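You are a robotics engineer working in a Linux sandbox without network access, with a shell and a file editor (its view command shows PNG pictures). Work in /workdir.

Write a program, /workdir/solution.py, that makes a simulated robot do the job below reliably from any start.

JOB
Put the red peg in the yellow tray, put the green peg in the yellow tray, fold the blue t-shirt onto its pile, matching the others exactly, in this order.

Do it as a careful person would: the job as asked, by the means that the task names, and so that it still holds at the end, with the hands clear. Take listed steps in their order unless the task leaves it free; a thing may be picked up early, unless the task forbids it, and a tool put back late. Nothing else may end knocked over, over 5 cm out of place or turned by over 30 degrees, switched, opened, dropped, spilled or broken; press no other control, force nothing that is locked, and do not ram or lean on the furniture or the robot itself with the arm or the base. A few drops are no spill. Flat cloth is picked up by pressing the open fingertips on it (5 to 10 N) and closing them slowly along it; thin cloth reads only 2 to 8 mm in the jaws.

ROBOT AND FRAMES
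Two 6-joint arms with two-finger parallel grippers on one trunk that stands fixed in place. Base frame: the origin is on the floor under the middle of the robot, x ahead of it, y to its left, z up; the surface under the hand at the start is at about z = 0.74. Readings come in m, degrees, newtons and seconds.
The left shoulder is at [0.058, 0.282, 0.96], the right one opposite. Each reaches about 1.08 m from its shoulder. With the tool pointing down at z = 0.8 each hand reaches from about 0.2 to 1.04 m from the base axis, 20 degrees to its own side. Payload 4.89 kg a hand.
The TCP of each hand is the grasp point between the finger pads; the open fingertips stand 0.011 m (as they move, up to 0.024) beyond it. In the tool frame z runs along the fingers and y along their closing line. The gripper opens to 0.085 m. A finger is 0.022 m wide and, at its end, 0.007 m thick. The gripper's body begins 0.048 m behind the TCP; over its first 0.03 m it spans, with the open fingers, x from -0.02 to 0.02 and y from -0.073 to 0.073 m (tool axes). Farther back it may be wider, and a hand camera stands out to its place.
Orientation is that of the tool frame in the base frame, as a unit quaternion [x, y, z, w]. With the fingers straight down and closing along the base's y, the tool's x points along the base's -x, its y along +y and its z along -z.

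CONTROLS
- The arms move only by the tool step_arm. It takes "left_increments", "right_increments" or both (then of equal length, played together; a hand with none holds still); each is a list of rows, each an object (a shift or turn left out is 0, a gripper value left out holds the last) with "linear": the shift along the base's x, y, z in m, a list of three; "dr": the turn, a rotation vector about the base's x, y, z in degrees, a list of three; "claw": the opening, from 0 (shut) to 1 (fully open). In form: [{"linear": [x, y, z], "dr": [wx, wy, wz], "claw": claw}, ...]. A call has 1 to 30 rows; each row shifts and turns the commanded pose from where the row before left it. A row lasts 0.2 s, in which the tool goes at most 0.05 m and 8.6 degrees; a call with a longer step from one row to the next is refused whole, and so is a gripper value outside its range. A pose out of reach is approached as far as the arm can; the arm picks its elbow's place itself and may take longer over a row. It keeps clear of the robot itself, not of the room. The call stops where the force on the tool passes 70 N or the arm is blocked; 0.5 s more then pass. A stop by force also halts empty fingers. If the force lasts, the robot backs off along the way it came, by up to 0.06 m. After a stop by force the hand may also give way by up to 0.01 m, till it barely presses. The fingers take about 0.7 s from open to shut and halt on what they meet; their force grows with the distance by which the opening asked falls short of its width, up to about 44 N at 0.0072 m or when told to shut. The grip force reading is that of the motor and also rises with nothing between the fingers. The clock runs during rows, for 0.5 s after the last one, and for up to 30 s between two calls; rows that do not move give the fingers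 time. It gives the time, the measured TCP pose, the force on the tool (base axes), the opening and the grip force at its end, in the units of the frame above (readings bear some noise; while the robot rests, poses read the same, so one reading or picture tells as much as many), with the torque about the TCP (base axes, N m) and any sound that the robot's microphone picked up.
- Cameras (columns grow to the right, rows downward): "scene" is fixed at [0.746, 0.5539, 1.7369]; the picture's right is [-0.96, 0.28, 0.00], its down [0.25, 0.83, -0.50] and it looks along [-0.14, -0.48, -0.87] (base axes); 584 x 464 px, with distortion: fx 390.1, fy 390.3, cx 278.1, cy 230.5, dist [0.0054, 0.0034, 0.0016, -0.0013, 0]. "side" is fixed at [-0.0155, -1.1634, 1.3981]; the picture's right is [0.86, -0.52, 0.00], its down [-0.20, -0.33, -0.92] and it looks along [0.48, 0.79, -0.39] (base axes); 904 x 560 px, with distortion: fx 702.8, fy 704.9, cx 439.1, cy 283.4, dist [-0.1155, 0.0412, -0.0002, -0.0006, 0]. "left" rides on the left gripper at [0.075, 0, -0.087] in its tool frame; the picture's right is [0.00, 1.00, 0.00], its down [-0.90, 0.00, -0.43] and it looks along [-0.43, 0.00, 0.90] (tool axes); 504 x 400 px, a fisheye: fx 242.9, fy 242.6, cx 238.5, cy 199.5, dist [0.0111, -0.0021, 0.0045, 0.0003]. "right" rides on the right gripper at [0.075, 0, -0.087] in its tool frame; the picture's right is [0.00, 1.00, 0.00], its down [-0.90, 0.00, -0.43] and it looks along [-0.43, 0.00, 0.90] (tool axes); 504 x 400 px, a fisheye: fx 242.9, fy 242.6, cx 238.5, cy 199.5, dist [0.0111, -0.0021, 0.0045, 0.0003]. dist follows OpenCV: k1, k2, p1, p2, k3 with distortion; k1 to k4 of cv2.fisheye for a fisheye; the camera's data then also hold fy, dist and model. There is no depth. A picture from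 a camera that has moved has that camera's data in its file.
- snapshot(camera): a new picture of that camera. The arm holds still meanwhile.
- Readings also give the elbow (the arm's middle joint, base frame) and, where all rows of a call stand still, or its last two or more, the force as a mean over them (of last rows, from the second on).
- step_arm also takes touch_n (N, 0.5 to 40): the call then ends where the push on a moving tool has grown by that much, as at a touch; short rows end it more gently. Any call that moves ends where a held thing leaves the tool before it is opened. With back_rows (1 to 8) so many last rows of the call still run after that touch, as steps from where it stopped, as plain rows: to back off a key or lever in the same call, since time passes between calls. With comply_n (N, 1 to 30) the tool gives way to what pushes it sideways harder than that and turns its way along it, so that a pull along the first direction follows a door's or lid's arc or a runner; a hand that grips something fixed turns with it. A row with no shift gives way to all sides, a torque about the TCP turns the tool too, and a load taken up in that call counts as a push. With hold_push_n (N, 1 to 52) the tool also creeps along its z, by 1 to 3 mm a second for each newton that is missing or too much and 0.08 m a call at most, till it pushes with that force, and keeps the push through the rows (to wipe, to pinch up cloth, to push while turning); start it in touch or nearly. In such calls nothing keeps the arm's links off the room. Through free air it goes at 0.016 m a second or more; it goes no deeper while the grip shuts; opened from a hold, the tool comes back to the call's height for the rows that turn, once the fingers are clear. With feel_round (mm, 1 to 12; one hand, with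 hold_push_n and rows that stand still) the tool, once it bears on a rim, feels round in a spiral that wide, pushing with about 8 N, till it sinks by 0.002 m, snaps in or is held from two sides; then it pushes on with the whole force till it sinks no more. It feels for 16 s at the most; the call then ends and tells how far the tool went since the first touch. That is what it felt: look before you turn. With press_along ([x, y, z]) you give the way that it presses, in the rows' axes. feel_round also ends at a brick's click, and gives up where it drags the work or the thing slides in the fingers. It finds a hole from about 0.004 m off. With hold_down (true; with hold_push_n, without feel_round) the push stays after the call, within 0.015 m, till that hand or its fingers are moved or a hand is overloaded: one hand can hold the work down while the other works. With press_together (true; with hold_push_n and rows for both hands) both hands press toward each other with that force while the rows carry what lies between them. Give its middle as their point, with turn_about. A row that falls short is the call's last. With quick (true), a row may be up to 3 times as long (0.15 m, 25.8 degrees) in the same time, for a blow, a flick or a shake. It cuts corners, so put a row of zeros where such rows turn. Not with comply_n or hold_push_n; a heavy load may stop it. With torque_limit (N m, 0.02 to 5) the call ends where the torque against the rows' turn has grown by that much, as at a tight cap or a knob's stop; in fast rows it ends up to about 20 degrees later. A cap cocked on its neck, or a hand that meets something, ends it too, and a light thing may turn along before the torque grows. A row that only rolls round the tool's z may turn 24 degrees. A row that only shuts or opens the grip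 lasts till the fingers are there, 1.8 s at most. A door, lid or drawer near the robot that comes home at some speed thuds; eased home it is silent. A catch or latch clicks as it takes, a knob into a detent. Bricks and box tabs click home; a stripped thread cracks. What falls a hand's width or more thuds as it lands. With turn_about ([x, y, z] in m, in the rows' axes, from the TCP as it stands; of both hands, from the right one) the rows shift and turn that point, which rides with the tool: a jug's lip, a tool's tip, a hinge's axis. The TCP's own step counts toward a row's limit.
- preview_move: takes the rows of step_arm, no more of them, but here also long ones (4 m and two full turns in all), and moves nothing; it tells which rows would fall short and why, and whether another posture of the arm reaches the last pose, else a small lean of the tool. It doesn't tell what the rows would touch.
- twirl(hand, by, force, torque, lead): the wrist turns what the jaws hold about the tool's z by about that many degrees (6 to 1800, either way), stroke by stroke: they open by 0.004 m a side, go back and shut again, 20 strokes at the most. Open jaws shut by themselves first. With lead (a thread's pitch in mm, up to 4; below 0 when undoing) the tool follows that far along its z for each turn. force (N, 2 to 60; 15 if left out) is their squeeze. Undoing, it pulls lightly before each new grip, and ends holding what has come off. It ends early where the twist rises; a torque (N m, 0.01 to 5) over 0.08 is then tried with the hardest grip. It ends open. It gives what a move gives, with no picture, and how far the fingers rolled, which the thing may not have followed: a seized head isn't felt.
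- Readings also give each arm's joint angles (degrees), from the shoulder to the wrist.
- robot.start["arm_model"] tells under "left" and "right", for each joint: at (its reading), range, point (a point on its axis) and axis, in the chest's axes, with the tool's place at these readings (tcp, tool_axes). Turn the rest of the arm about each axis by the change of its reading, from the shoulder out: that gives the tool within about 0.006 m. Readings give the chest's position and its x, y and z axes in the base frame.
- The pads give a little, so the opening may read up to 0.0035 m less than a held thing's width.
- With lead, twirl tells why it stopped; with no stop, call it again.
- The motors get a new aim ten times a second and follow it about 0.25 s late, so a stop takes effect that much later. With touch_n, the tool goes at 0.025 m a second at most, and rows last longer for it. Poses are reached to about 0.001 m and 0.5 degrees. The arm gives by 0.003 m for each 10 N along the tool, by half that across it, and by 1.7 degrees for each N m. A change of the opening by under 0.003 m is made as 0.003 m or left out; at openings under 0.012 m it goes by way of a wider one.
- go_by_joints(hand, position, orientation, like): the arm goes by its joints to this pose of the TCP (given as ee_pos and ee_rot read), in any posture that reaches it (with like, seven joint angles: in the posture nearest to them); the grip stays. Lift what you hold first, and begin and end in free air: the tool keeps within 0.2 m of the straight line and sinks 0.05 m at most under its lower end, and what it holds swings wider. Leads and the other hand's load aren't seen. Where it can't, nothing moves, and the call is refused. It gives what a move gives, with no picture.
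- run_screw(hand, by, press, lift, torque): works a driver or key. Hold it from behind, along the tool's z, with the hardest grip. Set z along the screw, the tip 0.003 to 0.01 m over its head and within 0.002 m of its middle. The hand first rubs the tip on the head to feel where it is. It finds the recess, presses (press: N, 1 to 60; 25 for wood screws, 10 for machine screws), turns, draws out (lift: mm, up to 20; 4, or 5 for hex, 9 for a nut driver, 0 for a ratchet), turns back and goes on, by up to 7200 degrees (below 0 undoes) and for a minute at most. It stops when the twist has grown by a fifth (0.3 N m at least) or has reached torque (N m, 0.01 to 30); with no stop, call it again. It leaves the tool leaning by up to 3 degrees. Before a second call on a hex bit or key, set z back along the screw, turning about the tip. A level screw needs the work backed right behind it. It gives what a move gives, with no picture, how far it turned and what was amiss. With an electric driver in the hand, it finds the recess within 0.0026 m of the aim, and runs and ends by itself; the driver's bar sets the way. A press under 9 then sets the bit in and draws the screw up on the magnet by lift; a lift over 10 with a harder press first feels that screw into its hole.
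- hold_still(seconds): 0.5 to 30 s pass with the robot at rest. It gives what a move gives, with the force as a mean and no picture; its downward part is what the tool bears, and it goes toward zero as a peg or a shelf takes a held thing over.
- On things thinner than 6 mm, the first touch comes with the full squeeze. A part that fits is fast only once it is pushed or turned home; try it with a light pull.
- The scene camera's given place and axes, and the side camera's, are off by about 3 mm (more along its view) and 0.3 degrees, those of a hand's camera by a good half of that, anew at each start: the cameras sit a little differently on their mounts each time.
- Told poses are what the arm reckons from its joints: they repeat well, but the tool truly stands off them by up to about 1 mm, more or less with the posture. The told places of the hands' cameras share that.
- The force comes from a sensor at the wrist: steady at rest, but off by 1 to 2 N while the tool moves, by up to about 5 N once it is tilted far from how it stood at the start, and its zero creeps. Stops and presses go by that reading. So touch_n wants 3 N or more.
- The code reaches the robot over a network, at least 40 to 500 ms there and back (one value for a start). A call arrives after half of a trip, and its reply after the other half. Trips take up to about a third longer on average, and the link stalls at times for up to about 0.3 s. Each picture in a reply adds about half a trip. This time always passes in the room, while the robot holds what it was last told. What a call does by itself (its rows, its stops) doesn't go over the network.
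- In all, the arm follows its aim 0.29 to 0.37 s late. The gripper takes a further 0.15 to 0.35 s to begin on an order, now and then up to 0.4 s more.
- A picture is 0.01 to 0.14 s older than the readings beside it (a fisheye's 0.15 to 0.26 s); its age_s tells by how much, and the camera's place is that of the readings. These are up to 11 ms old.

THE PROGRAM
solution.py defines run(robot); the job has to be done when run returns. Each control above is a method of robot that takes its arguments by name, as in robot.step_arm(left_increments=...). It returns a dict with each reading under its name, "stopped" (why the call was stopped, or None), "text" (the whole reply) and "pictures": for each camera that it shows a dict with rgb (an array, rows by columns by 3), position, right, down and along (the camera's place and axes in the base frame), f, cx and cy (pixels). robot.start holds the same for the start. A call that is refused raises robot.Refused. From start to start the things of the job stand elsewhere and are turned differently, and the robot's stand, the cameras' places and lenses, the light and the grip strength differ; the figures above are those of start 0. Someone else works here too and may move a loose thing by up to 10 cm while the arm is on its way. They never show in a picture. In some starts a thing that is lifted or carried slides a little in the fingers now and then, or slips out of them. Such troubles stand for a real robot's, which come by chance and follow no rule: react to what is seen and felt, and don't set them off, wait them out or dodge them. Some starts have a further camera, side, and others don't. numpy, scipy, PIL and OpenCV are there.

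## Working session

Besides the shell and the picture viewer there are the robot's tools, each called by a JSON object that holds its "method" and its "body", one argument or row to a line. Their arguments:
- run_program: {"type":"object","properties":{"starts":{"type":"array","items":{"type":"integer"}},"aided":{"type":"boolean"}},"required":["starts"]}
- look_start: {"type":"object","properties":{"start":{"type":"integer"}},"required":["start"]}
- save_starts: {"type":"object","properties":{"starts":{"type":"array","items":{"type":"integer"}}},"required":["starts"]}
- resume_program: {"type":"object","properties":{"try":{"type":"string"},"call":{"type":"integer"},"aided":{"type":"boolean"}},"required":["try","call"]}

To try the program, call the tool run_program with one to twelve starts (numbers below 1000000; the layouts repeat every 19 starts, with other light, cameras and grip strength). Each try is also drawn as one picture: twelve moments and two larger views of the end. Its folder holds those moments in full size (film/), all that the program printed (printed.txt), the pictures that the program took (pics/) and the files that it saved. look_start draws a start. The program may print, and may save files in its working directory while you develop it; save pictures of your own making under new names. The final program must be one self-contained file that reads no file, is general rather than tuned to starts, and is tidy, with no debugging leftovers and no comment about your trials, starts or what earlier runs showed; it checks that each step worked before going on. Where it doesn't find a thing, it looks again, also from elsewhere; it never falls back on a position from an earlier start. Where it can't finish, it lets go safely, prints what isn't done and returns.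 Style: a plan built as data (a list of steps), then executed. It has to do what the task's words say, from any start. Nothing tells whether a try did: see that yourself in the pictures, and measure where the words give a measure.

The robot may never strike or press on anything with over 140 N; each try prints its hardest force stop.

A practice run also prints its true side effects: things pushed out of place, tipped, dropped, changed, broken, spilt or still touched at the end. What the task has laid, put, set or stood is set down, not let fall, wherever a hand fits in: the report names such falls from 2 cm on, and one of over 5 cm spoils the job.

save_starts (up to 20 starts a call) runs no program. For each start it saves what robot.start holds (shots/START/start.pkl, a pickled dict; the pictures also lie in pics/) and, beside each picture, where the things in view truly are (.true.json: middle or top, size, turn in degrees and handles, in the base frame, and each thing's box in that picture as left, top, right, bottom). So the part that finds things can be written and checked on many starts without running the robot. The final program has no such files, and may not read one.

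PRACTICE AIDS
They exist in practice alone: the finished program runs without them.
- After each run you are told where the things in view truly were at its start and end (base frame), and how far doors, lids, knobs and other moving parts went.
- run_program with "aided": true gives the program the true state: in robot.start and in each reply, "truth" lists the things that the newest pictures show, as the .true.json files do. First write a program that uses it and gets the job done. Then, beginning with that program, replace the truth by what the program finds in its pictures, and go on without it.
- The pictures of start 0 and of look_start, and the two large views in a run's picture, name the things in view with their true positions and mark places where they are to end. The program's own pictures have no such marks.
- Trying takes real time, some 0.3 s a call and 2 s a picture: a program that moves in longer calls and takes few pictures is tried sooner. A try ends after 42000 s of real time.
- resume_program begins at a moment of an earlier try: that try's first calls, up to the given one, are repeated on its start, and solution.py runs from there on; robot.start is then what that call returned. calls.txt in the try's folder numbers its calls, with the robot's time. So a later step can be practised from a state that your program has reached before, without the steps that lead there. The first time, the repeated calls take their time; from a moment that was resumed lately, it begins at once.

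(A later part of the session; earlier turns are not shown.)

```bash
cd /workdir; for s in 1 3 7 12; do echo "=== $s"; awk '/STAGE fold_in_half/{p=1} p' runs/010_start$s/log.txt | grep -v snap | cut -c1-230 | grep -v "strip\|bundle"; done
```

```text
=== 1
STAGE fold_in_half
98 [overview<look_at_shirt<fold_in_half] t=206.9 rows=11 wall=19 stop=None | l [0.599, 0.3, 1.329] Fz -0.8 w 0.0852 ff 0.0 | r [0.599, -0.28, 1.328] Fz -0.4 w 0.0852 ff 0.1
      left -0.647 -0.011
      right -0.649 0.0
   pinch {'left': ([0.695, 0.372], 0, 0), 'right': ([0.461, 0.382], 0, 0)}
102 [pinch<fold_in_half] t=212.7 rows=19 wall=26 stop=None | l [0.695, 0.373, 0.804] Fz -0.2 w 0.0408 ff 0.0 | r [0.461, 0.383, 0.803] Fz -0.8 w 0.0404 ff 0.0
     T [[0.676, -0.243, 0.756], [0.518, -0.245, 0.748], [0.641, 0.301, 0.751], [0.651, 0.242, 0.767]] [0.573, 0.412, 0.742] 0.53 0.786 [[0.718, 0.392, 0.745], [0.435, 0.399, 0.757], [0.438, -0.248, 0.746], [0.722, -0.244, 0.743]] 
103 [pinch<fold_in_half] t=219.6 rows=4 wall=316 stop=None | l [0.696, 0.371, 0.768] Fz 9.4 w 0.0016 ff 1.4 | r [0.461, 0.382, 0.769] Fz 9.3 w 0.0036 ff 45.5
     T [[0.672, -0.234, 0.757], [0.514, -0.236, 0.748], [0.641, 0.311, 0.751], [0.659, 0.257, 0.769]] [0.567, 0.416, 0.745] 0.56 0.787 [[0.728, 0.403, 0.747], [0.445, 0.397, 0.751], [0.434, -0.238, 0.747], [0.718, -0.236, 0.744]] 
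104 [carry<fold_over<fold_in_half] t=224.9 rows=22 wall=227 stop=None | l [0.694, -0.21, 0.787] Fz -1.4 w 0.0 ff 36.0 | r [0.463, -0.217, 0.786] Fz 0.1 w 0.0032 ff 44.9
     T [[0.665, -0.239, 0.763], [0.522, -0.249, 0.748], [0.524, -0.051, 0.786], [0.546, 0.102, 0.768]] [0.437, -0.12, 0.771] 0.31 0.801 [[0.692, 0.082, 0.745], [0.444, 0.111, 0.752], [0.442, -0.258, 0.745], [0.726, -0.24, 0.743]] 
106 [release<fold_over<fold_in_half] t=227.3 rows=3 wall=80 stop=None | l [0.675, -0.2, 0.857] Fz -0.7 w 0.0348 ff 0.0 | r [0.462, -0.229, 0.854] Fz -1.6 w 0.0352 ff 0.2
     T [[0.665, -0.239, 0.763], [0.523, -0.25, 0.748], [0.524, -0.05, 0.785], [0.546, 0.102, 0.768]] [0.436, -0.116, 0.768] 0.32 0.808 [[0.682, 0.092, 0.744], [0.444, 0.113, 0.751], [0.442, -0.259, 0.743], [0.726, -0.24, 0.743]] 
STAGE lay_on_pile
107 [overview<look_at_shirt<lay_on_pile] t=231.2 rows=15 wall=25 stop=None | l [0.599, 0.301, 1.329] Fz -0.2 w 0.0852 ff 0.0 | r [0.599, -0.279, 1.33] Fz 0.2 w 0.0852 ff 0.0
   pinch {'left': ([0.708, -0.208], -84, 11), 'right': ([0.466, -0.224], -84, 8)}
111 [pinch<lay_on_pile] t=236.4 rows=16 wall=25 stop=None | l [0.71, -0.204, 0.806] Fz -0.3 w 0.0504 ff 0.0 | r [0.462, -0.223, 0.804] Fz -0.3 w 0.0504 ff 0.1
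112 [pinch<lay_on_pile] t=240.7 rows=4 wall=211 stop=None | l [0.71, -0.204, 0.768] Fz 6.3 w 0.0036 ff 44.3 | r [0.462, -0.223, 0.768] Fz 8.6 w 0.0084 ff 38.9
     T [[0.681, -0.243, 0.757], [0.497, -0.243, 0.759], [0.52, -0.064, 0.784], [0.546, 0.102, 0.768]] [0.432, -0.116, 0.773] 0.31 0.818 [[0.682, 0.088, 0.744], [0.436, 0.104, 0.757], [0.458, -0.254, 0.746], [0.721, -0.237, 0.744]]
     T [[0.681, -0.243, 0.757], [0.497, -0.243, 0.759], [0.52, -0.064, 0.784], [0.546, 0.102, 0.768]] [0.432, -0.115, 0.772] 0.31 0.818 [[0.682, 0.088, 0.744], [0.436, 0.104, 0.757], [0.458, -0.254, 0.746], [0.721, -0.237, 0.744]]
   shift [0. 0.] 0.096 0.123
116 [carry<lay_on_pile] t=244.5 rows=9 wall=149 stop=None | l [0.686, -0.007, 1.122] Fz -1.0 w 0.0036 ff 44.8 | r [0.443, -0.024, 1.122] Fz -2.1 w 0.008 ff 37.9
     T [[0.648, -0.049, 1.101], [0.485, -0.048, 1.099], [0.483, 0.074, 0.992], [0.504, 0.069, 0.753]] [0.404, 0.036, 1.034] 0.13 1.146 [[0.664, 0.063, 0.933], [0.368, 0.035, 0.96], [0.44, -0.057, 1.1], [0.697, -0.036, 1.105]] 
117 [carry<lay_on_pile] t=248.7 rows=15 wall=285 stop=None | l [0.263, -0.324, 1.12] Fz -1.1 w 0.0036 ff 45.1 | r [0.271, -0.517, 1.12] Fz -2.2 w 0.0076 ff 35.6
     T [[0.299, -0.355, 1.064], [0.301, -0.488, 1.069], [0.182, -0.462, 0.98], [0.213, -0.473, 0.648]] [0.204, -0.544, 1.023] 0.09 1.143 [[0.289, -0.312, 1.076], [0.233, -0.308, 1.05], [0.18, -0.573, 0.95], [0.26, -0.576, 0.901]] 
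     T [[0.299, -0.355, 1.065], [0.301, -0.488, 1.069], [0.184, -0.463, 0.979], [0.213, -0.47, 0.648]] [0.208, -0.545, 1.022] 0.09 1.143 [[0.289, -0.312, 1.076], [0.233, -0.308, 1.05], [0.192, -0.578, 0.949], [0.263, -0.576, 0.901
     T [[0.299, -0.355, 1.065], [0.301, -0.488, 1.069], [0.183, -0.462, 0.979], [0.208, -0.471, 0.648]] [0.205, -0.544, 1.023] 0.09 1.143 [[0.289, -0.312, 1.077], [0.233, -0.308, 1.05], [0.182, -0.574, 0.95], [0.26, -0.576, 0.901]
120 [carry<lay_on_pile] t=253.1 rows=14 wall=246 stop=None | l [0.578, -0.306, 0.821] Fz -1.5 w 0.0036 ff 44.7 | r [0.586, -0.5, 0.821] Fz 0.0 w 0.0076 ff 35.2
     T [[0.616, -0.353, 0.79], [0.615, -0.457, 0.793], [0.461, -0.398, 0.793], [0.232, -0.445, 0.61]] [0.453, -0.538, 0.809] 0.29 0.844 [[0.612, -0.299, 0.812], [0.245, -0.323, 0.698], [0.322, -0.593, 0.793], [0.623, -0.503, 0.811
     T [[0.616, -0.353, 0.789], [0.616, -0.457, 0.793], [0.462, -0.398, 0.793], [0.225, -0.446, 0.611]] [0.453, -0.538, 0.809] 0.29 0.845 [[0.613, -0.299, 0.812], [0.246, -0.32, 0.695], [0.322, -0.593, 0.793], [0.624, -0.503, 0.81
     T [[0.616, -0.353, 0.789], [0.616, -0.457, 0.793], [0.462, -0.399, 0.793], [0.229, -0.446, 0.611]] [0.453, -0.538, 0.809] 0.29 0.845 [[0.612, -0.299, 0.812], [0.246, -0.32, 0.695], [0.322, -0.593, 0.793], [0.624, -0.503, 0.81
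123 [release<lay_on_pile] t=255.8 rows=3 wall=115 stop=None | l [0.553, -0.291, 0.889] Fz -1.3 w 0.0404 ff 0.0 | r [0.574, -0.5, 0.889] Fz -0.6 w 0.0404 ff 0.1
     T [[0.611, -0.356, 0.786], [0.616, -0.455, 0.791], [0.46, -0.395, 0.79], [0.232, -0.447, 0.608]] [0.45, -0.537, 0.807] 0.31 0.836 [[0.618, -0.291, 0.792], [0.236, -0.339, 0.708], [0.321, -0.593, 0.791], [0.63, -0.512, 0.809]]
STAGE final
124 [final] t=258.9 rows=11 wall=20 stop=None | l [0.549, 0.151, 1.149] Fz -0.8 w 0.0852 ff 0.0 | r [0.496, -0.41, 1.199] Fz -0.7 w 0.0852 ff 0.1
     T [[0.611, -0.356, 0.786], [0.616, -0.455, 0.791], [0.46, -0.395, 0.79], [0.231, -0.447, 0.608]] [0.45, -0.537, 0.807] 0.31 0.836 [[0.618, -0.291, 0.792], [0.236, -0.339, 0.708], [0.321, -0.593, 0.791], [0.63, -0.512, 0.809]]
=== 3
STAGE fold_in_half
98 [overview<look_at_shirt<fold_in_half] t=212.0 rows=11 wall=16 stop=None | l [0.6, 0.302, 1.33] Fz -0.2 w 0.085 ff 0.1 | r [0.6, -0.279, 1.329] Fz -0.1 w 0.085 ff 0.1
      left -0.658 -0.009
      right -0.657 0.001
   pinch {'left': ([0.7, 0.376], 0, 0), 'right': ([0.466, 0.385], 0, 0)}
102 [pinch<fold_in_half] t=218.2 rows=19 wall=17 stop=None | l [0.702, 0.378, 0.805] Fz 0.2 w 0.0398 ff 0.1 | r [0.466, 0.388, 0.804] Fz 0.1 w 0.0406 ff 0.1
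103 [pinch<fold_in_half] t=225.2 rows=4 wall=250 stop=None | l [0.702, 0.377, 0.769] Fz 9.1 w 0.0059 ff 4.4 | r [0.467, 0.388, 0.768] Fz 7.6 w 0.0066 ff 5.9
     T [[0.672, -0.238, 0.764], [0.531, -0.237, 0.758], [0.644, 0.314, 0.746], [0.595, 0.308, 0.762]] [0.569, 0.419, 0.742] 0.55 0.774 [[0.72, 0.398, 0.746], [0.438, 0.403, 0.748], [0.437, -0.237, 0.747], [0.725, -0.239, 0.744]] 
104 [carry<fold_over<fold_in_half] t=230.9 rows=23 wall=202 stop=None | l [0.7, -0.217, 0.79] Fz -0.6 w 0.0023 ff 22.2 | r [0.469, -0.222, 0.787] Fz 0.4 w 0.0035 ff 21.8
     T [[0.674, -0.244, 0.763], [0.532, -0.245, 0.758], [0.54, -0.098, 0.756], [0.677, -0.122, 0.758]] [0.559, -0.196, 0.788] 0.27 0.798 [[0.728, 0.061, 0.747], [0.444, 0.06, 0.752], [0.437, -0.247, 0.745], [0.73, -0.247, 0.753]] 
     T [[0.674, -0.244, 0.763], [0.532, -0.245, 0.758], [0.54, -0.098, 0.756], [0.676, -0.122, 0.758]] [0.559, -0.196, 0.788] 0.27 0.797 [[0.728, 0.061, 0.747], [0.444, 0.06, 0.752], [0.437, -0.247, 0.745], [0.73, -0.247, 0.753]] 
106 [release<fold_over<fold_in_half] t=233.7 rows=3 wall=97 stop=None | l [0.68, -0.206, 0.859] Fz -1.1 w 0.0355 ff 0.1 | r [0.469, -0.234, 0.855] Fz 0.2 w 0.0355 ff 0.0
     T [[0.674, -0.243, 0.764], [0.532, -0.245, 0.758], [0.54, -0.097, 0.756], [0.677, -0.121, 0.757]] [0.561, -0.187, 0.778] 0.27 0.802 [[0.728, 0.062, 0.746], [0.444, 0.061, 0.751], [0.437, -0.247, 0.744], [0.729, -0.247, 0.754]
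STAGE lay_on_pile
107 [overview<look_at_shirt<lay_on_pile] t=238.6 rows=15 wall=36 stop=None | l [0.601, 0.3, 1.331] Fz 0.7 w 0.085 ff 0.0 | r [0.599, -0.278, 1.331] Fz 0.2 w 0.085 ff 0.0
     T [[0.674, -0.243, 0.764], [0.532, -0.245, 0.758], [0.54, -0.097, 0.756], [0.677, -0.121, 0.757]] [0.561, -0.187, 0.779] 0.27 0.802 [[0.728, 0.062, 0.746], [0.444, 0.061, 0.751], [0.437, -0.247, 0.744], [0.729, -0.247, 0.754]
   pinch {'left': ([0.706, -0.222], 0, 0), 'right': ([0.466, -0.224], 0, 0)}
111 [pinch<lay_on_pile] t=244.3 rows=16 wall=28 stop=None | l [0.707, -0.222, 0.804] Fz 0.4 w 0.0605 ff 0.1 | r [0.466, -0.22, 0.803] Fz 0.3 w 0.0605 ff 0.1
     T [[0.674, -0.242, 0.765], [0.532, -0.245, 0.758], [0.54, -0.097, 0.756], [0.677, -0.121, 0.757]] [0.562, -0.188, 0.779] 0.27 0.794 [[0.728, 0.062, 0.746], [0.444, 0.061, 0.751], [0.437, -0.247, 0.744], [0.729, -0.247, 0.754]
112 [pinch<lay_on_pile] t=248.6 rows=4 wall=250 stop=None | l [0.708, -0.222, 0.772] Fz 13.5 w 0.0094 ff 22.1 | r [0.468, -0.219, 0.772] Fz 23.2 w 0.0109 ff 21.9
     T [[0.68, -0.226, 0.779], [0.511, -0.252, 0.767], [0.542, -0.113, 0.756], [0.68, -0.142, 0.755]] [0.56, -0.206, 0.782] 0.26 0.793 [[0.732, 0.041, 0.747], [0.448, 0.045, 0.752], [0.444, -0.242, 0.755], [0.723, -0.237, 0.746]] 
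   shift [0. 0.] 0.12 0.096
116 [carry<lay_on_pile] t=252.8 rows=9 wall=210 stop=None | l [0.707, -0.022, 1.123] Fz -0.4 w 0.0059 ff 16.0 | r [0.466, -0.021, 1.123] Fz -0.8 w 0.0082 ff 21.9
     T [[0.676, -0.027, 1.13], [0.512, -0.048, 1.12], [0.537, -0.013, 0.978], [0.679, -0.002, 1.004]] [0.559, 0.001, 1.112] 0.11 1.144 [[0.446, 0.074, 0.863], [0.447, -0.04, 1.106], [0.713, -0.044, 1.088], [0.723, 0.051, 0.861]] 
117 [carry<lay_on_pile] t=256.8 rows=15 wall=243 stop=None | l [0.318, -0.369, 1.122] Fz -0.8 w 0.0059 ff 16.4 | r [0.317, -0.607, 1.121] Fz -0.8 w 0.0082 ff 21.6
     T [[0.333, -0.406, 1.125], [0.342, -0.559, 1.119], [0.32, -0.539, 0.974], [0.305, -0.4, 0.996]] [0.292, -0.517, 1.103] 0.09 1.143 [[0.278, -0.352, 0.851], [0.241, -0.627, 0.854], [0.335, -0.627, 1.105], [0.341, -0.361, 0.994]
     T [[0.332, -0.406, 1.125], [0.342, -0.559, 1.119], [0.327, -0.539, 0.974], [0.309, -0.4, 0.995]] [0.291, -0.517, 1.103] 0.07 1.143 [[0.293, -0.353, 0.849], [0.263, -0.63, 0.849], [0.335, -0.627, 1.105], [0.346, -0.356, 0.886]
     T [[0.333, -0.406, 1.125], [0.342, -0.559, 1.119], [0.322, -0.539, 0.974], [0.306, -0.4, 0.996]] [0.292, -0.517, 1.103] 0.08 1.143 [[0.282, -0.352, 0.851], [0.248, -0.628, 0.852], [0.335, -0.626, 1.105], [0.342, -0.361, 0.994
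120 [carry<lay_on_pile] t=261.6 rows=14 wall=248 stop=None | l [0.612, -0.365, 0.825] Fz 1.1 w 0.0059 ff 16.3 | r [0.614, -0.606, 0.824] Fz 0.7 w 0.0082 ff 20.8
     T [[0.622, -0.405, 0.832], [0.644, -0.564, 0.804], [0.506, -0.551, 0.791], [0.522, -0.411, 0.796]] [0.589, -0.515, 0.823] 0.26 0.845 [[0.627, -0.352, 0.789], [0.346, -0.349, 0.802], [0.346, -0.634, 0.793], [0.641, -0.614, 0.8
     T [[0.622, -0.405, 0.832], [0.644, -0.564, 0.804], [0.506, -0.551, 0.791], [0.522, -0.411, 0.796]] [0.588, -0.515, 0.823] 0.26 0.845 [[0.627, -0.352, 0.789], [0.346, -0.349, 0.802], [0.346, -0.634, 0.793], [0.641, -0.614, 0.8
     T [[0.622, -0.405, 0.832], [0.644, -0.564, 0.804], [0.506, -0.551, 0.791], [0.522, -0.411, 0.796]] [0.588, -0.515, 0.823] 0.26 0.845 [[0.626, -0.352, 0.789], [0.346, -0.349, 0.802], [0.346, -0.634, 0.793], [0.641, -0.614, 0.8
123 [release<lay_on_pile] t=264.8 rows=3 wall=89 stop=None | l [0.596, -0.343, 0.893] Fz -0.3 w 0.0402 ff 0.0 | r [0.613, -0.606, 0.894] Fz 0.0 w 0.0402 ff 0.0
     T [[0.652, -0.409, 0.801], [0.653, -0.551, 0.792], [0.506, -0.551, 0.791], [0.521, -0.413, 0.793]] [0.601, -0.513, 0.819] 0.27 0.839 [[0.642, -0.351, 0.791], [0.345, -0.349, 0.801], [0.346, -0.634, 0.793], [0.651, -0.631, 0.7
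STAGE final
124 [final] t=268.3 rows=12 wall=16 stop=None | l [0.55, 0.151, 1.151] Fz -0.2 w 0.085 ff 0.0 | r [0.548, -0.486, 1.2] Fz -0.9 w 0.085 ff 0.0
=== 7
STAGE fold_in_half
86 [overview<look_at_shirt<fold_in_half] t=161.9 rows=11 wall=23 stop=None | l [0.601, 0.3, 1.331] Fz -0.3 w 0.0853 ff 0.1 | r [0.602, -0.28, 1.331] Fz -0.4 w 0.0853 ff 0.0
      left -0.655 -0.01
      right -0.65 0.007
   pinch {'left': ([0.688, 0.382], 2, 0), 'right': ([0.454, 0.39], 2, 0)}
90 [pinch<fold_in_half] t=166.7 rows=19 wall=10 stop=None | l [0.69, 0.383, 0.804] Fz 0.3 w 0.0399 ff 0.1 | r [0.456, 0.39, 0.805] Fz -0.1 w 0.0399 ff 0.1
91 [pinch<fold_in_half] t=173.4 rows=4 wall=222 stop=None | l [0.691, 0.382, 0.769] Fz 9.2 w 0.0048 ff 6.7 | r [0.457, 0.39, 0.768] Fz 5.1 w 0.0032 ff 33.1
     T [[0.67, -0.229, 0.76], [0.529, -0.237, 0.748], [0.646, 0.313, 0.746], [0.609, 0.302, 0.77]] [0.558, 0.428, 0.742] 0.55 0.779 [[0.706, 0.408, 0.758], [0.439, 0.419, 0.754], [0.437, -0.234, 0.743], [0.737, -0.232, 0.744]] 
92 [carry<fold_over<fold_in_half] t=178.6 rows=23 wall=218 stop=None | l [0.71, -0.208, 0.789] Fz 0.4 w 0.0023 ff 33.0 | r [0.482, -0.218, 0.789] Fz 0.0 w 0.0032 ff 32.9
     T [[0.673, -0.242, 0.76], [0.528, -0.247, 0.746], [0.509, -0.115, 0.751], [0.677, -0.099, 0.748]] [0.587, -0.185, 0.782] 0.27 0.821 [[0.743, 0.067, 0.748], [0.461, 0.065, 0.775], [0.435, -0.243, 0.742], [0.735, -0.246, 0.742]
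     T [[0.673, -0.242, 0.76], [0.528, -0.247, 0.746], [0.509, -0.115, 0.751], [0.677, -0.099, 0.748]] [0.587, -0.183, 0.783] 0.27 0.821 [[0.743, 0.067, 0.748], [0.461, 0.065, 0.775], [0.435, -0.243, 0.742], [0.735, -0.246, 0.742]
94 [release<fold_over<fold_in_half] t=180.6 rows=3 wall=72 stop=None | l [0.69, -0.197, 0.858] Fz -0.7 w 0.0353 ff 0.1 | r [0.482, -0.231, 0.856] Fz -1.3 w 0.0353 ff 0.0
     T [[0.673, -0.243, 0.761], [0.528, -0.248, 0.745], [0.509, -0.115, 0.751], [0.677, -0.099, 0.749]] [0.595, -0.238, 0.753] 0.28 0.801 [[0.743, 0.067, 0.747], [0.461, 0.067, 0.772], [0.435, -0.243, 0.742], [0.735, -0.247, 0.742
STAGE lay_on_pile
95 [overview<look_at_shirt<lay_on_pile] t=184.3 rows=15 wall=33 stop=None | l [0.6, 0.301, 1.331] Fz -0.2 w 0.0853 ff 0.1 | r [0.602, -0.28, 1.331] Fz -0.3 w 0.0848 ff 0.0
     T [[0.673, -0.243, 0.761], [0.528, -0.248, 0.745], [0.509, -0.115, 0.751], [0.677, -0.099, 0.749]] [0.595, -0.24, 0.752] 0.28 0.8 [[0.743, 0.067, 0.747], [0.461, 0.068, 0.772], [0.435, -0.243, 0.742], [0.735, -0.247, 0.742]] 
   pinch {'left': ([0.715, -0.22], 28, 4), 'right': ([0.459, -0.219], -32, 8)}
99 [pinch<lay_on_pile] t=188.6 rows=16 wall=24 stop=None | l [0.715, -0.22, 0.806] Fz -0.1 w 0.0552 ff 0.2 | r [0.46, -0.221, 0.806] Fz -0.7 w 0.0548 ff 0.1
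     T [[0.673, -0.243, 0.761], [0.528, -0.248, 0.745], [0.509, -0.115, 0.751], [0.677, -0.099, 0.749]] [0.594, -0.241, 0.75] 0.28 0.795 [[0.743, 0.067, 0.747], [0.461, 0.068, 0.772], [0.435, -0.243, 0.742], [0.735, -0.247, 0.742]
100 [pinch<lay_on_pile] t=192.9 rows=4 wall=213 stop=None | l [0.714, -0.22, 0.774] Fz 12.9 w 0.0071 ff 20.6 | r [0.461, -0.221, 0.77] Fz 9.3 w 0.004 ff 32.8
     T [[0.677, -0.25, 0.756], [0.523, -0.258, 0.746], [0.508, -0.128, 0.752], [0.68, -0.109, 0.748]] [0.592, -0.246, 0.765] 0.27 0.796 [[0.74, 0.061, 0.751], [0.46, 0.052, 0.776], [0.448, -0.226, 0.744], [0.721, -0.237, 0.751]] 
     T [[0.677, -0.25, 0.756], [0.523, -0.258, 0.746], [0.508, -0.128, 0.752], [0.68, -0.109, 0.748]] [0.592, -0.246, 0.764] 0.27 0.796 [[0.74, 0.061, 0.751], [0.46, 0.052, 0.776], [0.448, -0.226, 0.744], [0.721, -0.237, 0.751]] 
     T [[0.677, -0.25, 0.756], [0.523, -0.258, 0.746], [0.508, -0.128, 0.752], [0.68, -0.109, 0.748]] [0.592, -0.246, 0.765] 0.27 0.796 [[0.74, 0.061, 0.751], [0.46, 0.052, 0.776], [0.448, -0.226, 0.744], [0.721, -0.237, 0.751]] 
   shift [0. 0.] 0.114 0.103
104 [carry<lay_on_pile] t=196.4 rows=9 wall=170 stop=None | l [0.725, -0.019, 1.123] Fz -0.5 w 0.0063 ff 18.7 | r [0.47, -0.019, 1.124] Fz -1.0 w 0.0036 ff 33.1
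     T [[0.678, -0.044, 1.102], [0.537, -0.049, 1.102], [0.504, -0.021, 0.971], [0.697, -0.015, 0.968]] [0.601, -0.039, 1.117] 0.09 1.141 [[0.758, 0.051, 0.852], [0.464, 0.031, 0.902], [0.467, -0.034, 1.099], [0.75, -0.02, 0.974]]
105 [carry<lay_on_pile] t=201.2 rows=16 wall=201 stop=None | l [0.383, -0.422, 1.123] Fz -1.4 w 0.0061 ff 17.5 | r [0.368, -0.68, 1.122] Fz -1.4 w 0.0036 ff 32.9
     T [[0.417, -0.469, 1.108], [0.408, -0.617, 1.081], [0.375, -0.65, 0.963], [0.387, -0.464, 0.961]] [0.392, -0.555, 1.106] 0.08 1.13 [[0.338, -0.393, 0.839], [0.328, -0.689, 0.894], [0.38, -0.689, 1.01], [0.394, -0.409, 0.944]]
   SHORT 0.032 tool's z of: [350.0, 0.0]
right joints allow a turn about the tool's z of: [290.0, -50.0]
chest position: [0.0002, -0.0001, 0.96]
chest axes: [[1.0, 0.0, 0.0], [0.0, 1.0, 0.0001], [0.0, -0.0001, 1.0]]
     T [[0.417, -0.468, 1.107], [0.409, -0.617, 1.082], [0.375, -0.65, 0.963], [0.387, -0.464, 0.961]] [0.392, -0.555, 1.106] 0.08 1.13 [[0.34, -0.393, 0.838], [0.328, -0.69, 0.894], [0.381, -0.689, 1.01], [0.392, -0.406, 0.917]] 
     T [[0.417, -0.468, 1.107], [0.409, -0.618, 1.081], [0.376, -0.65, 0.963], [0.387, -0.465, 0.961]] [0.392, -0.555, 1.106] 0.08 1.13 [[0.342, -0.393, 0.838], [0.329, -0.689, 0.894], [0.381, -0.689, 1.01], [0.389, -0.401, 0.876]
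108 [carry<lay_on_pile] t=203.2 rows=15 wall=84 stop=None | l [0.393, -0.43, 1.101] Fz -1.2 w 0.0061 ff 17.5 | r [0.398, -0.682, 1.082] Fz -0.8 w 0.0036 ff 32.9
     T [[0.428, -0.476, 1.085], [0.437, -0.618, 1.042], [0.404, -0.648, 0.922], [0.403, -0.466, 0.937]] [0.409, -0.561, 1.069] 0.08 1.1 [[0.402, -0.39, 0.829], [0.36, -0.385, 0.817], [0.357, -0.686, 0.854], [0.412, -0.688, 0.969]]
   SHORT 0.388  about the tool's z of: [350.0, 0.0]
right joints allow a turn about the tool's z of: [290.0, -50.0]
chest position: [0.0002, 0.0, 0.96]
chest axes: [[1.0, 0.0, 0.0], [0.0, 1.0, 0.0], [0.0, 0.0, 1.0]]
     T [[0.428, -0.476, 1.085], [0.436, -0.618, 1.042], [0.404, -0.649, 0.922], [0.402, -0.466, 0.937]] [0.409, -0.561, 1.069] 0.08 1.1 [[0.402, -0.391, 0.829], [0.359, -0.386, 0.816], [0.357, -0.686, 0.854], [0.412, -0.688, 0.969
     T [[0.428, -0.476, 1.085], [0.436, -0.618, 1.042], [0.404, -0.648, 0.922], [0.401, -0.466, 0.937]] [0.408, -0.561, 1.069] 0.09 1.1 [[0.4, -0.39, 0.829], [0.358, -0.385, 0.817], [0.357, -0.686, 0.854], [0.412, -0.688, 0.969]] 
111 [release<lay_on_pile] t=205.4 rows=3 wall=84 stop=None | l [0.383, -0.4, 1.17] Fz 0.1 w 0.0399 ff 0.0 | r [0.398, -0.682, 1.152] Fz -0.7 w 0.0407 ff 0.0
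     T [[0.427, -0.496, 0.825], [0.437, -0.64, 0.823], [0.399, -0.611, 0.79], [0.399, -0.445, 0.794]] [0.437, -0.54, 0.815] 0.15 0.88 [[0.358, -0.346, 0.755], [0.303, -0.618, 0.741], [0.474, -0.678, 0.797], [0.458, -0.384, 0.755]]
STAGE final
112 [final] t=209.8 rows=14 wall=32 stop=None | l [0.551, 0.15, 1.151] Fz -0.1 w 0.0853 ff 0.1 | r [0.596, -0.567, 1.2] Fz -0.7 w 0.0853 ff 0.1
     T [[0.428, -0.496, 0.825], [0.437, -0.64, 0.823], [0.399, -0.611, 0.79], [0.399, -0.445, 0.794]] [0.437, -0.54, 0.814] 0.15 0.88 [[0.358, -0.346, 0.755], [0.303, -0.618, 0.741], [0.474, -0.678, 0.797], [0.458, -0.384, 0.755]]
=== 12
STAGE fold_in_half
96 [overview<look_at_shirt<fold_in_half] t=195.7 rows=11 wall=20 stop=None | l [0.599, 0.302, 1.33] Fz -0.2 w 0.0853 ff 0.0 | r [0.601, -0.282, 1.33] Fz -0.4 w 0.0853 ff 0.0
     T [[0.654, -0.238, 0.762], [0.526, -0.251, 0.75], [0.641, 0.296, 0.751], [0.583, 0.302, 0.763]] [0.568, 0.416, 0.742] 0.54 0.777 [[0.706, 0.402, 0.75], [0.435, 0.405, 0.751], [0.44, -0.248, 0.748], [0.724, -0.245, 0.744]] 
      left -0.655 -0.006
      right -0.656 0.0
   pinch {'left': ([0.7, -0.221], 1, 0), 'right': ([0.466, -0.226], 1, 0)}
100 [pinch<fold_in_half] t=200.6 rows=16 wall=13 stop=None | l [0.699, -0.218, 0.804] Fz -0.4 w 0.0403 ff 0.1 | r [0.466, -0.228, 0.804] Fz 0.8 w 0.04 ff 0.1
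101 [pinch<fold_in_half] t=204.5 rows=4 wall=159 stop=None | l [0.699, -0.218, 0.769] Fz 8.3 w 0.0079 ff 17.3 | r [0.466, -0.227, 0.768] Fz 11.6 w 0.0068 ff 16.1
     T [[0.643, -0.244, 0.76], [0.519, -0.249, 0.746], [0.64, 0.286, 0.751], [0.583, 0.29, 0.763]] [0.569, 0.409, 0.742] 0.53 0.778 [[0.704, 0.395, 0.752], [0.436, 0.397, 0.75], [0.447, -0.242, 0.741], [0.724, -0.233, 0.741]] 
102 [carry<fold_over<fold_in_half] t=209.7 rows=22 wall=237 stop=None | l [0.69, 0.362, 0.788] Fz 0.6 w 0.0068 ff 14.2 | r [0.455, 0.354, 0.788] Fz 0.7 w 0.0068 ff 15.3
     T [[0.628, 0.339, 0.782], [0.51, 0.33, 0.775], [0.64, 0.295, 0.748], [0.582, 0.3, 0.755]] [0.569, 0.413, 0.742] 0.28 0.786 [[0.707, 0.4, 0.747], [0.436, 0.403, 0.748], [0.448, 0.083, 0.757], [0.721, 0.094, 0.757]] 
104 [release<fold_over<fold_in_half] t=211.9 rows=3 wall=78 stop=None | l [0.689, 0.374, 0.855] Fz 0.0 w 0.0349 ff 0.1 | r [0.443, 0.34, 0.857] Fz 0.5 w 0.0349 ff 0.0
     T [[0.626, 0.402, 0.753], [0.511, 0.408, 0.76], [0.64, 0.294, 0.748], [0.582, 0.299, 0.755]] [0.57, 0.415, 0.742] 0.28 0.788 [[0.71, 0.403, 0.744], [0.437, 0.403, 0.75], [0.448, 0.082, 0.756], [0.721, 0.094, 0.756]] 
STAGE lay_on_pile
105 [overview<look_at_shirt<lay_on_pile] t=216.0 rows=17 wall=31 stop=None | l [0.599, 0.303, 1.33] Fz -1.2 w 0.0853 ff 0.1 | r [0.601, -0.281, 1.331] Fz -0.2 w 0.0853 ff 0.0
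     T [[0.626, 0.402, 0.752], [0.511, 0.408, 0.76], [0.64, 0.294, 0.748], [0.582, 0.299, 0.755]] [0.57, 0.415, 0.742] 0.28 0.788 [[0.71, 0.403, 0.744], [0.437, 0.403, 0.75], [0.448, 0.082, 0.756], [0.721, 0.094, 0.756]] 
   pinch {'left': ([0.69, 0.377], 2, 8), 'right': ([0.456, 0.377], 2, 11)}
109 [pinch<lay_on_pile] t=221.2 rows=18 wall=23 stop=None | l [0.689, 0.382, 0.804] Fz 0.3 w 0.0454 ff 0.0 | r [0.454, 0.379, 0.807] Fz 1.4 w 0.0454 ff 0.0
110 [pinch<lay_on_pile] t=228.0 rows=4 wall=431 stop=None | l [0.691, 0.383, 0.772] Fz 19.1 w 0.0036 ff 9.7 | r [0.455, 0.378, 0.771] Fz 9.7 w 0.0076 ff 26.4
     T [[0.628, 0.403, 0.764], [0.495, 0.408, 0.762], [0.641, 0.302, 0.747], [0.582, 0.307, 0.756]] [0.568, 0.421, 0.742] 0.28 0.778 [[0.712, 0.39, 0.743], [0.437, 0.396, 0.754], [0.447, 0.091, 0.758], [0.721, 0.101, 0.758]] 
   shift [0. 0.] 0.117 0.107
114 [carry<lay_on_pile] t=231.6 rows=9 wall=135 stop=None | l [0.696, 0.18, 1.122] Fz -0.6 w 0.0022 ff 4.7 | r [0.465, 0.176, 1.123] Fz -0.7 w 0.0072 ff 25.4
     T [[0.639, 0.194, 1.09], [0.487, 0.212, 1.106], [0.464, 0.237, 0.91], [0.445, 0.292, 0.741]] [0.379, 0.167, 0.963] 0.14 1.128 [[0.441, 0.323, 0.751], [0.338, 0.159, 0.893], [0.649, 0.139, 1.013], [0.697, 0.179, 1.089]] 
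115 [carry<lay_on_pile] t=236.2 rows=19 wall=252 stop=None | l [0.304, -0.332, 1.121] Fz 0.0 w 0.0022 ff 5.0 | r [0.305, -0.569, 1.123] Fz -0.4 w 0.0068 ff 24.2
     T [[0.307, -0.372, 1.073], [0.269, -0.544, 1.103], [0.237, -0.584, 0.913], [0.262, -0.575, 0.589]] [0.304, -0.651, 0.956] 0.11 1.128 [[0.303, -0.333, 1.087], [0.268, -0.351, 0.996], [0.294, -0.69, 0.886], [0.375, -0.657, 0.84
     T [[0.31, -0.365, 1.07], [0.269, -0.544, 1.102], [0.234, -0.562, 0.911], [0.274, -0.549, 0.584]] [0.313, -0.637, 0.95] 0.11 1.127 [[0.321, -0.348, 1.063], [0.259, -0.352, 0.926], [0.323, -0.67, 0.876], [0.371, -0.643, 0.838]]
     T [[0.308, -0.367, 1.071], [0.269, -0.545, 1.102], [0.235, -0.536, 0.911], [0.293, -0.536, 0.582]] [0.281, -0.632, 0.95] 0.09 1.127 [[0.275, -0.341, 0.936], [0.262, -0.66, 0.876], [0.341, -0.652, 0.835], [0.32, -0.349, 1.063]
118 [carry<lay_on_pile] t=240.2 rows=14 wall=203 stop=None | l [0.608, -0.33, 0.824] Fz 0.8 w 0.0025 ff 5.5 | r [0.612, -0.569, 0.825] Fz 1.5 w 0.0068 ff 24.2
     T [[0.582, -0.349, 0.789], [0.577, -0.536, 0.817], [0.428, -0.557, 0.837], [0.286, -0.548, 0.57]] [0.476, -0.643, 0.761] 0.3 0.84 [[0.608, -0.335, 0.79], [0.29, -0.384, 0.75], [0.296, -0.659, 0.738], [0.619, -0.598, 0.793]] 
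     T [[0.583, -0.349, 0.789], [0.577, -0.536, 0.817], [0.429, -0.557, 0.837], [0.286, -0.548, 0.571]] [0.477, -0.643, 0.761] 0.3 0.84 [[0.609, -0.335, 0.789], [0.291, -0.383, 0.751], [0.296, -0.659, 0.738], [0.619, -0.598, 0.793
     T [[0.583, -0.349, 0.789], [0.577, -0.536, 0.816], [0.428, -0.557, 0.837], [0.287, -0.548, 0.571]] [0.476, -0.642, 0.759] 0.3 0.84 [[0.609, -0.335, 0.789], [0.291, -0.383, 0.751], [0.296, -0.659, 0.738], [0.618, -0.599, 0.793
121 [release<lay_on_pile] t=242.8 rows=3 wall=114 stop=None | l [0.594, -0.311, 0.893] Fz -0.3 w 0.0403 ff 0.0 | r [0.612, -0.569, 0.896] Fz -0.2 w 0.0396 ff 0.1
     T [[0.58, -0.348, 0.789], [0.63, -0.512, 0.811], [0.427, -0.562, 0.835], [0.287, -0.548, 0.569]] [0.469, -0.635, 0.753] 0.3 0.84 [[0.611, -0.34, 0.794], [0.284, -0.391, 0.739], [0.296, -0.659, 0.736], [0.653, -0.573, 0.796]] 
STAGE final
122 [final] t=246.6 rows=11 wall=60 stop=None | l [0.549, 0.152, 1.15] Fz -0.2 w 0.085 ff 0.0 | r [0.535, -0.453, 1.201] Fz 0.6 w 0.0853 ff 0.0
     T [[0.58, -0.348, 0.789], [0.629, -0.513, 0.811], [0.427, -0.561, 0.835], [0.287, -0.548, 0.569]] [0.469, -0.636, 0.753] 0.3 0.84 [[0.611, -0.34, 0.794], [0.284, -0.391, 0.739], [0.296, -0.659, 0.736], [0.652, -0.573, 0.796]]
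```

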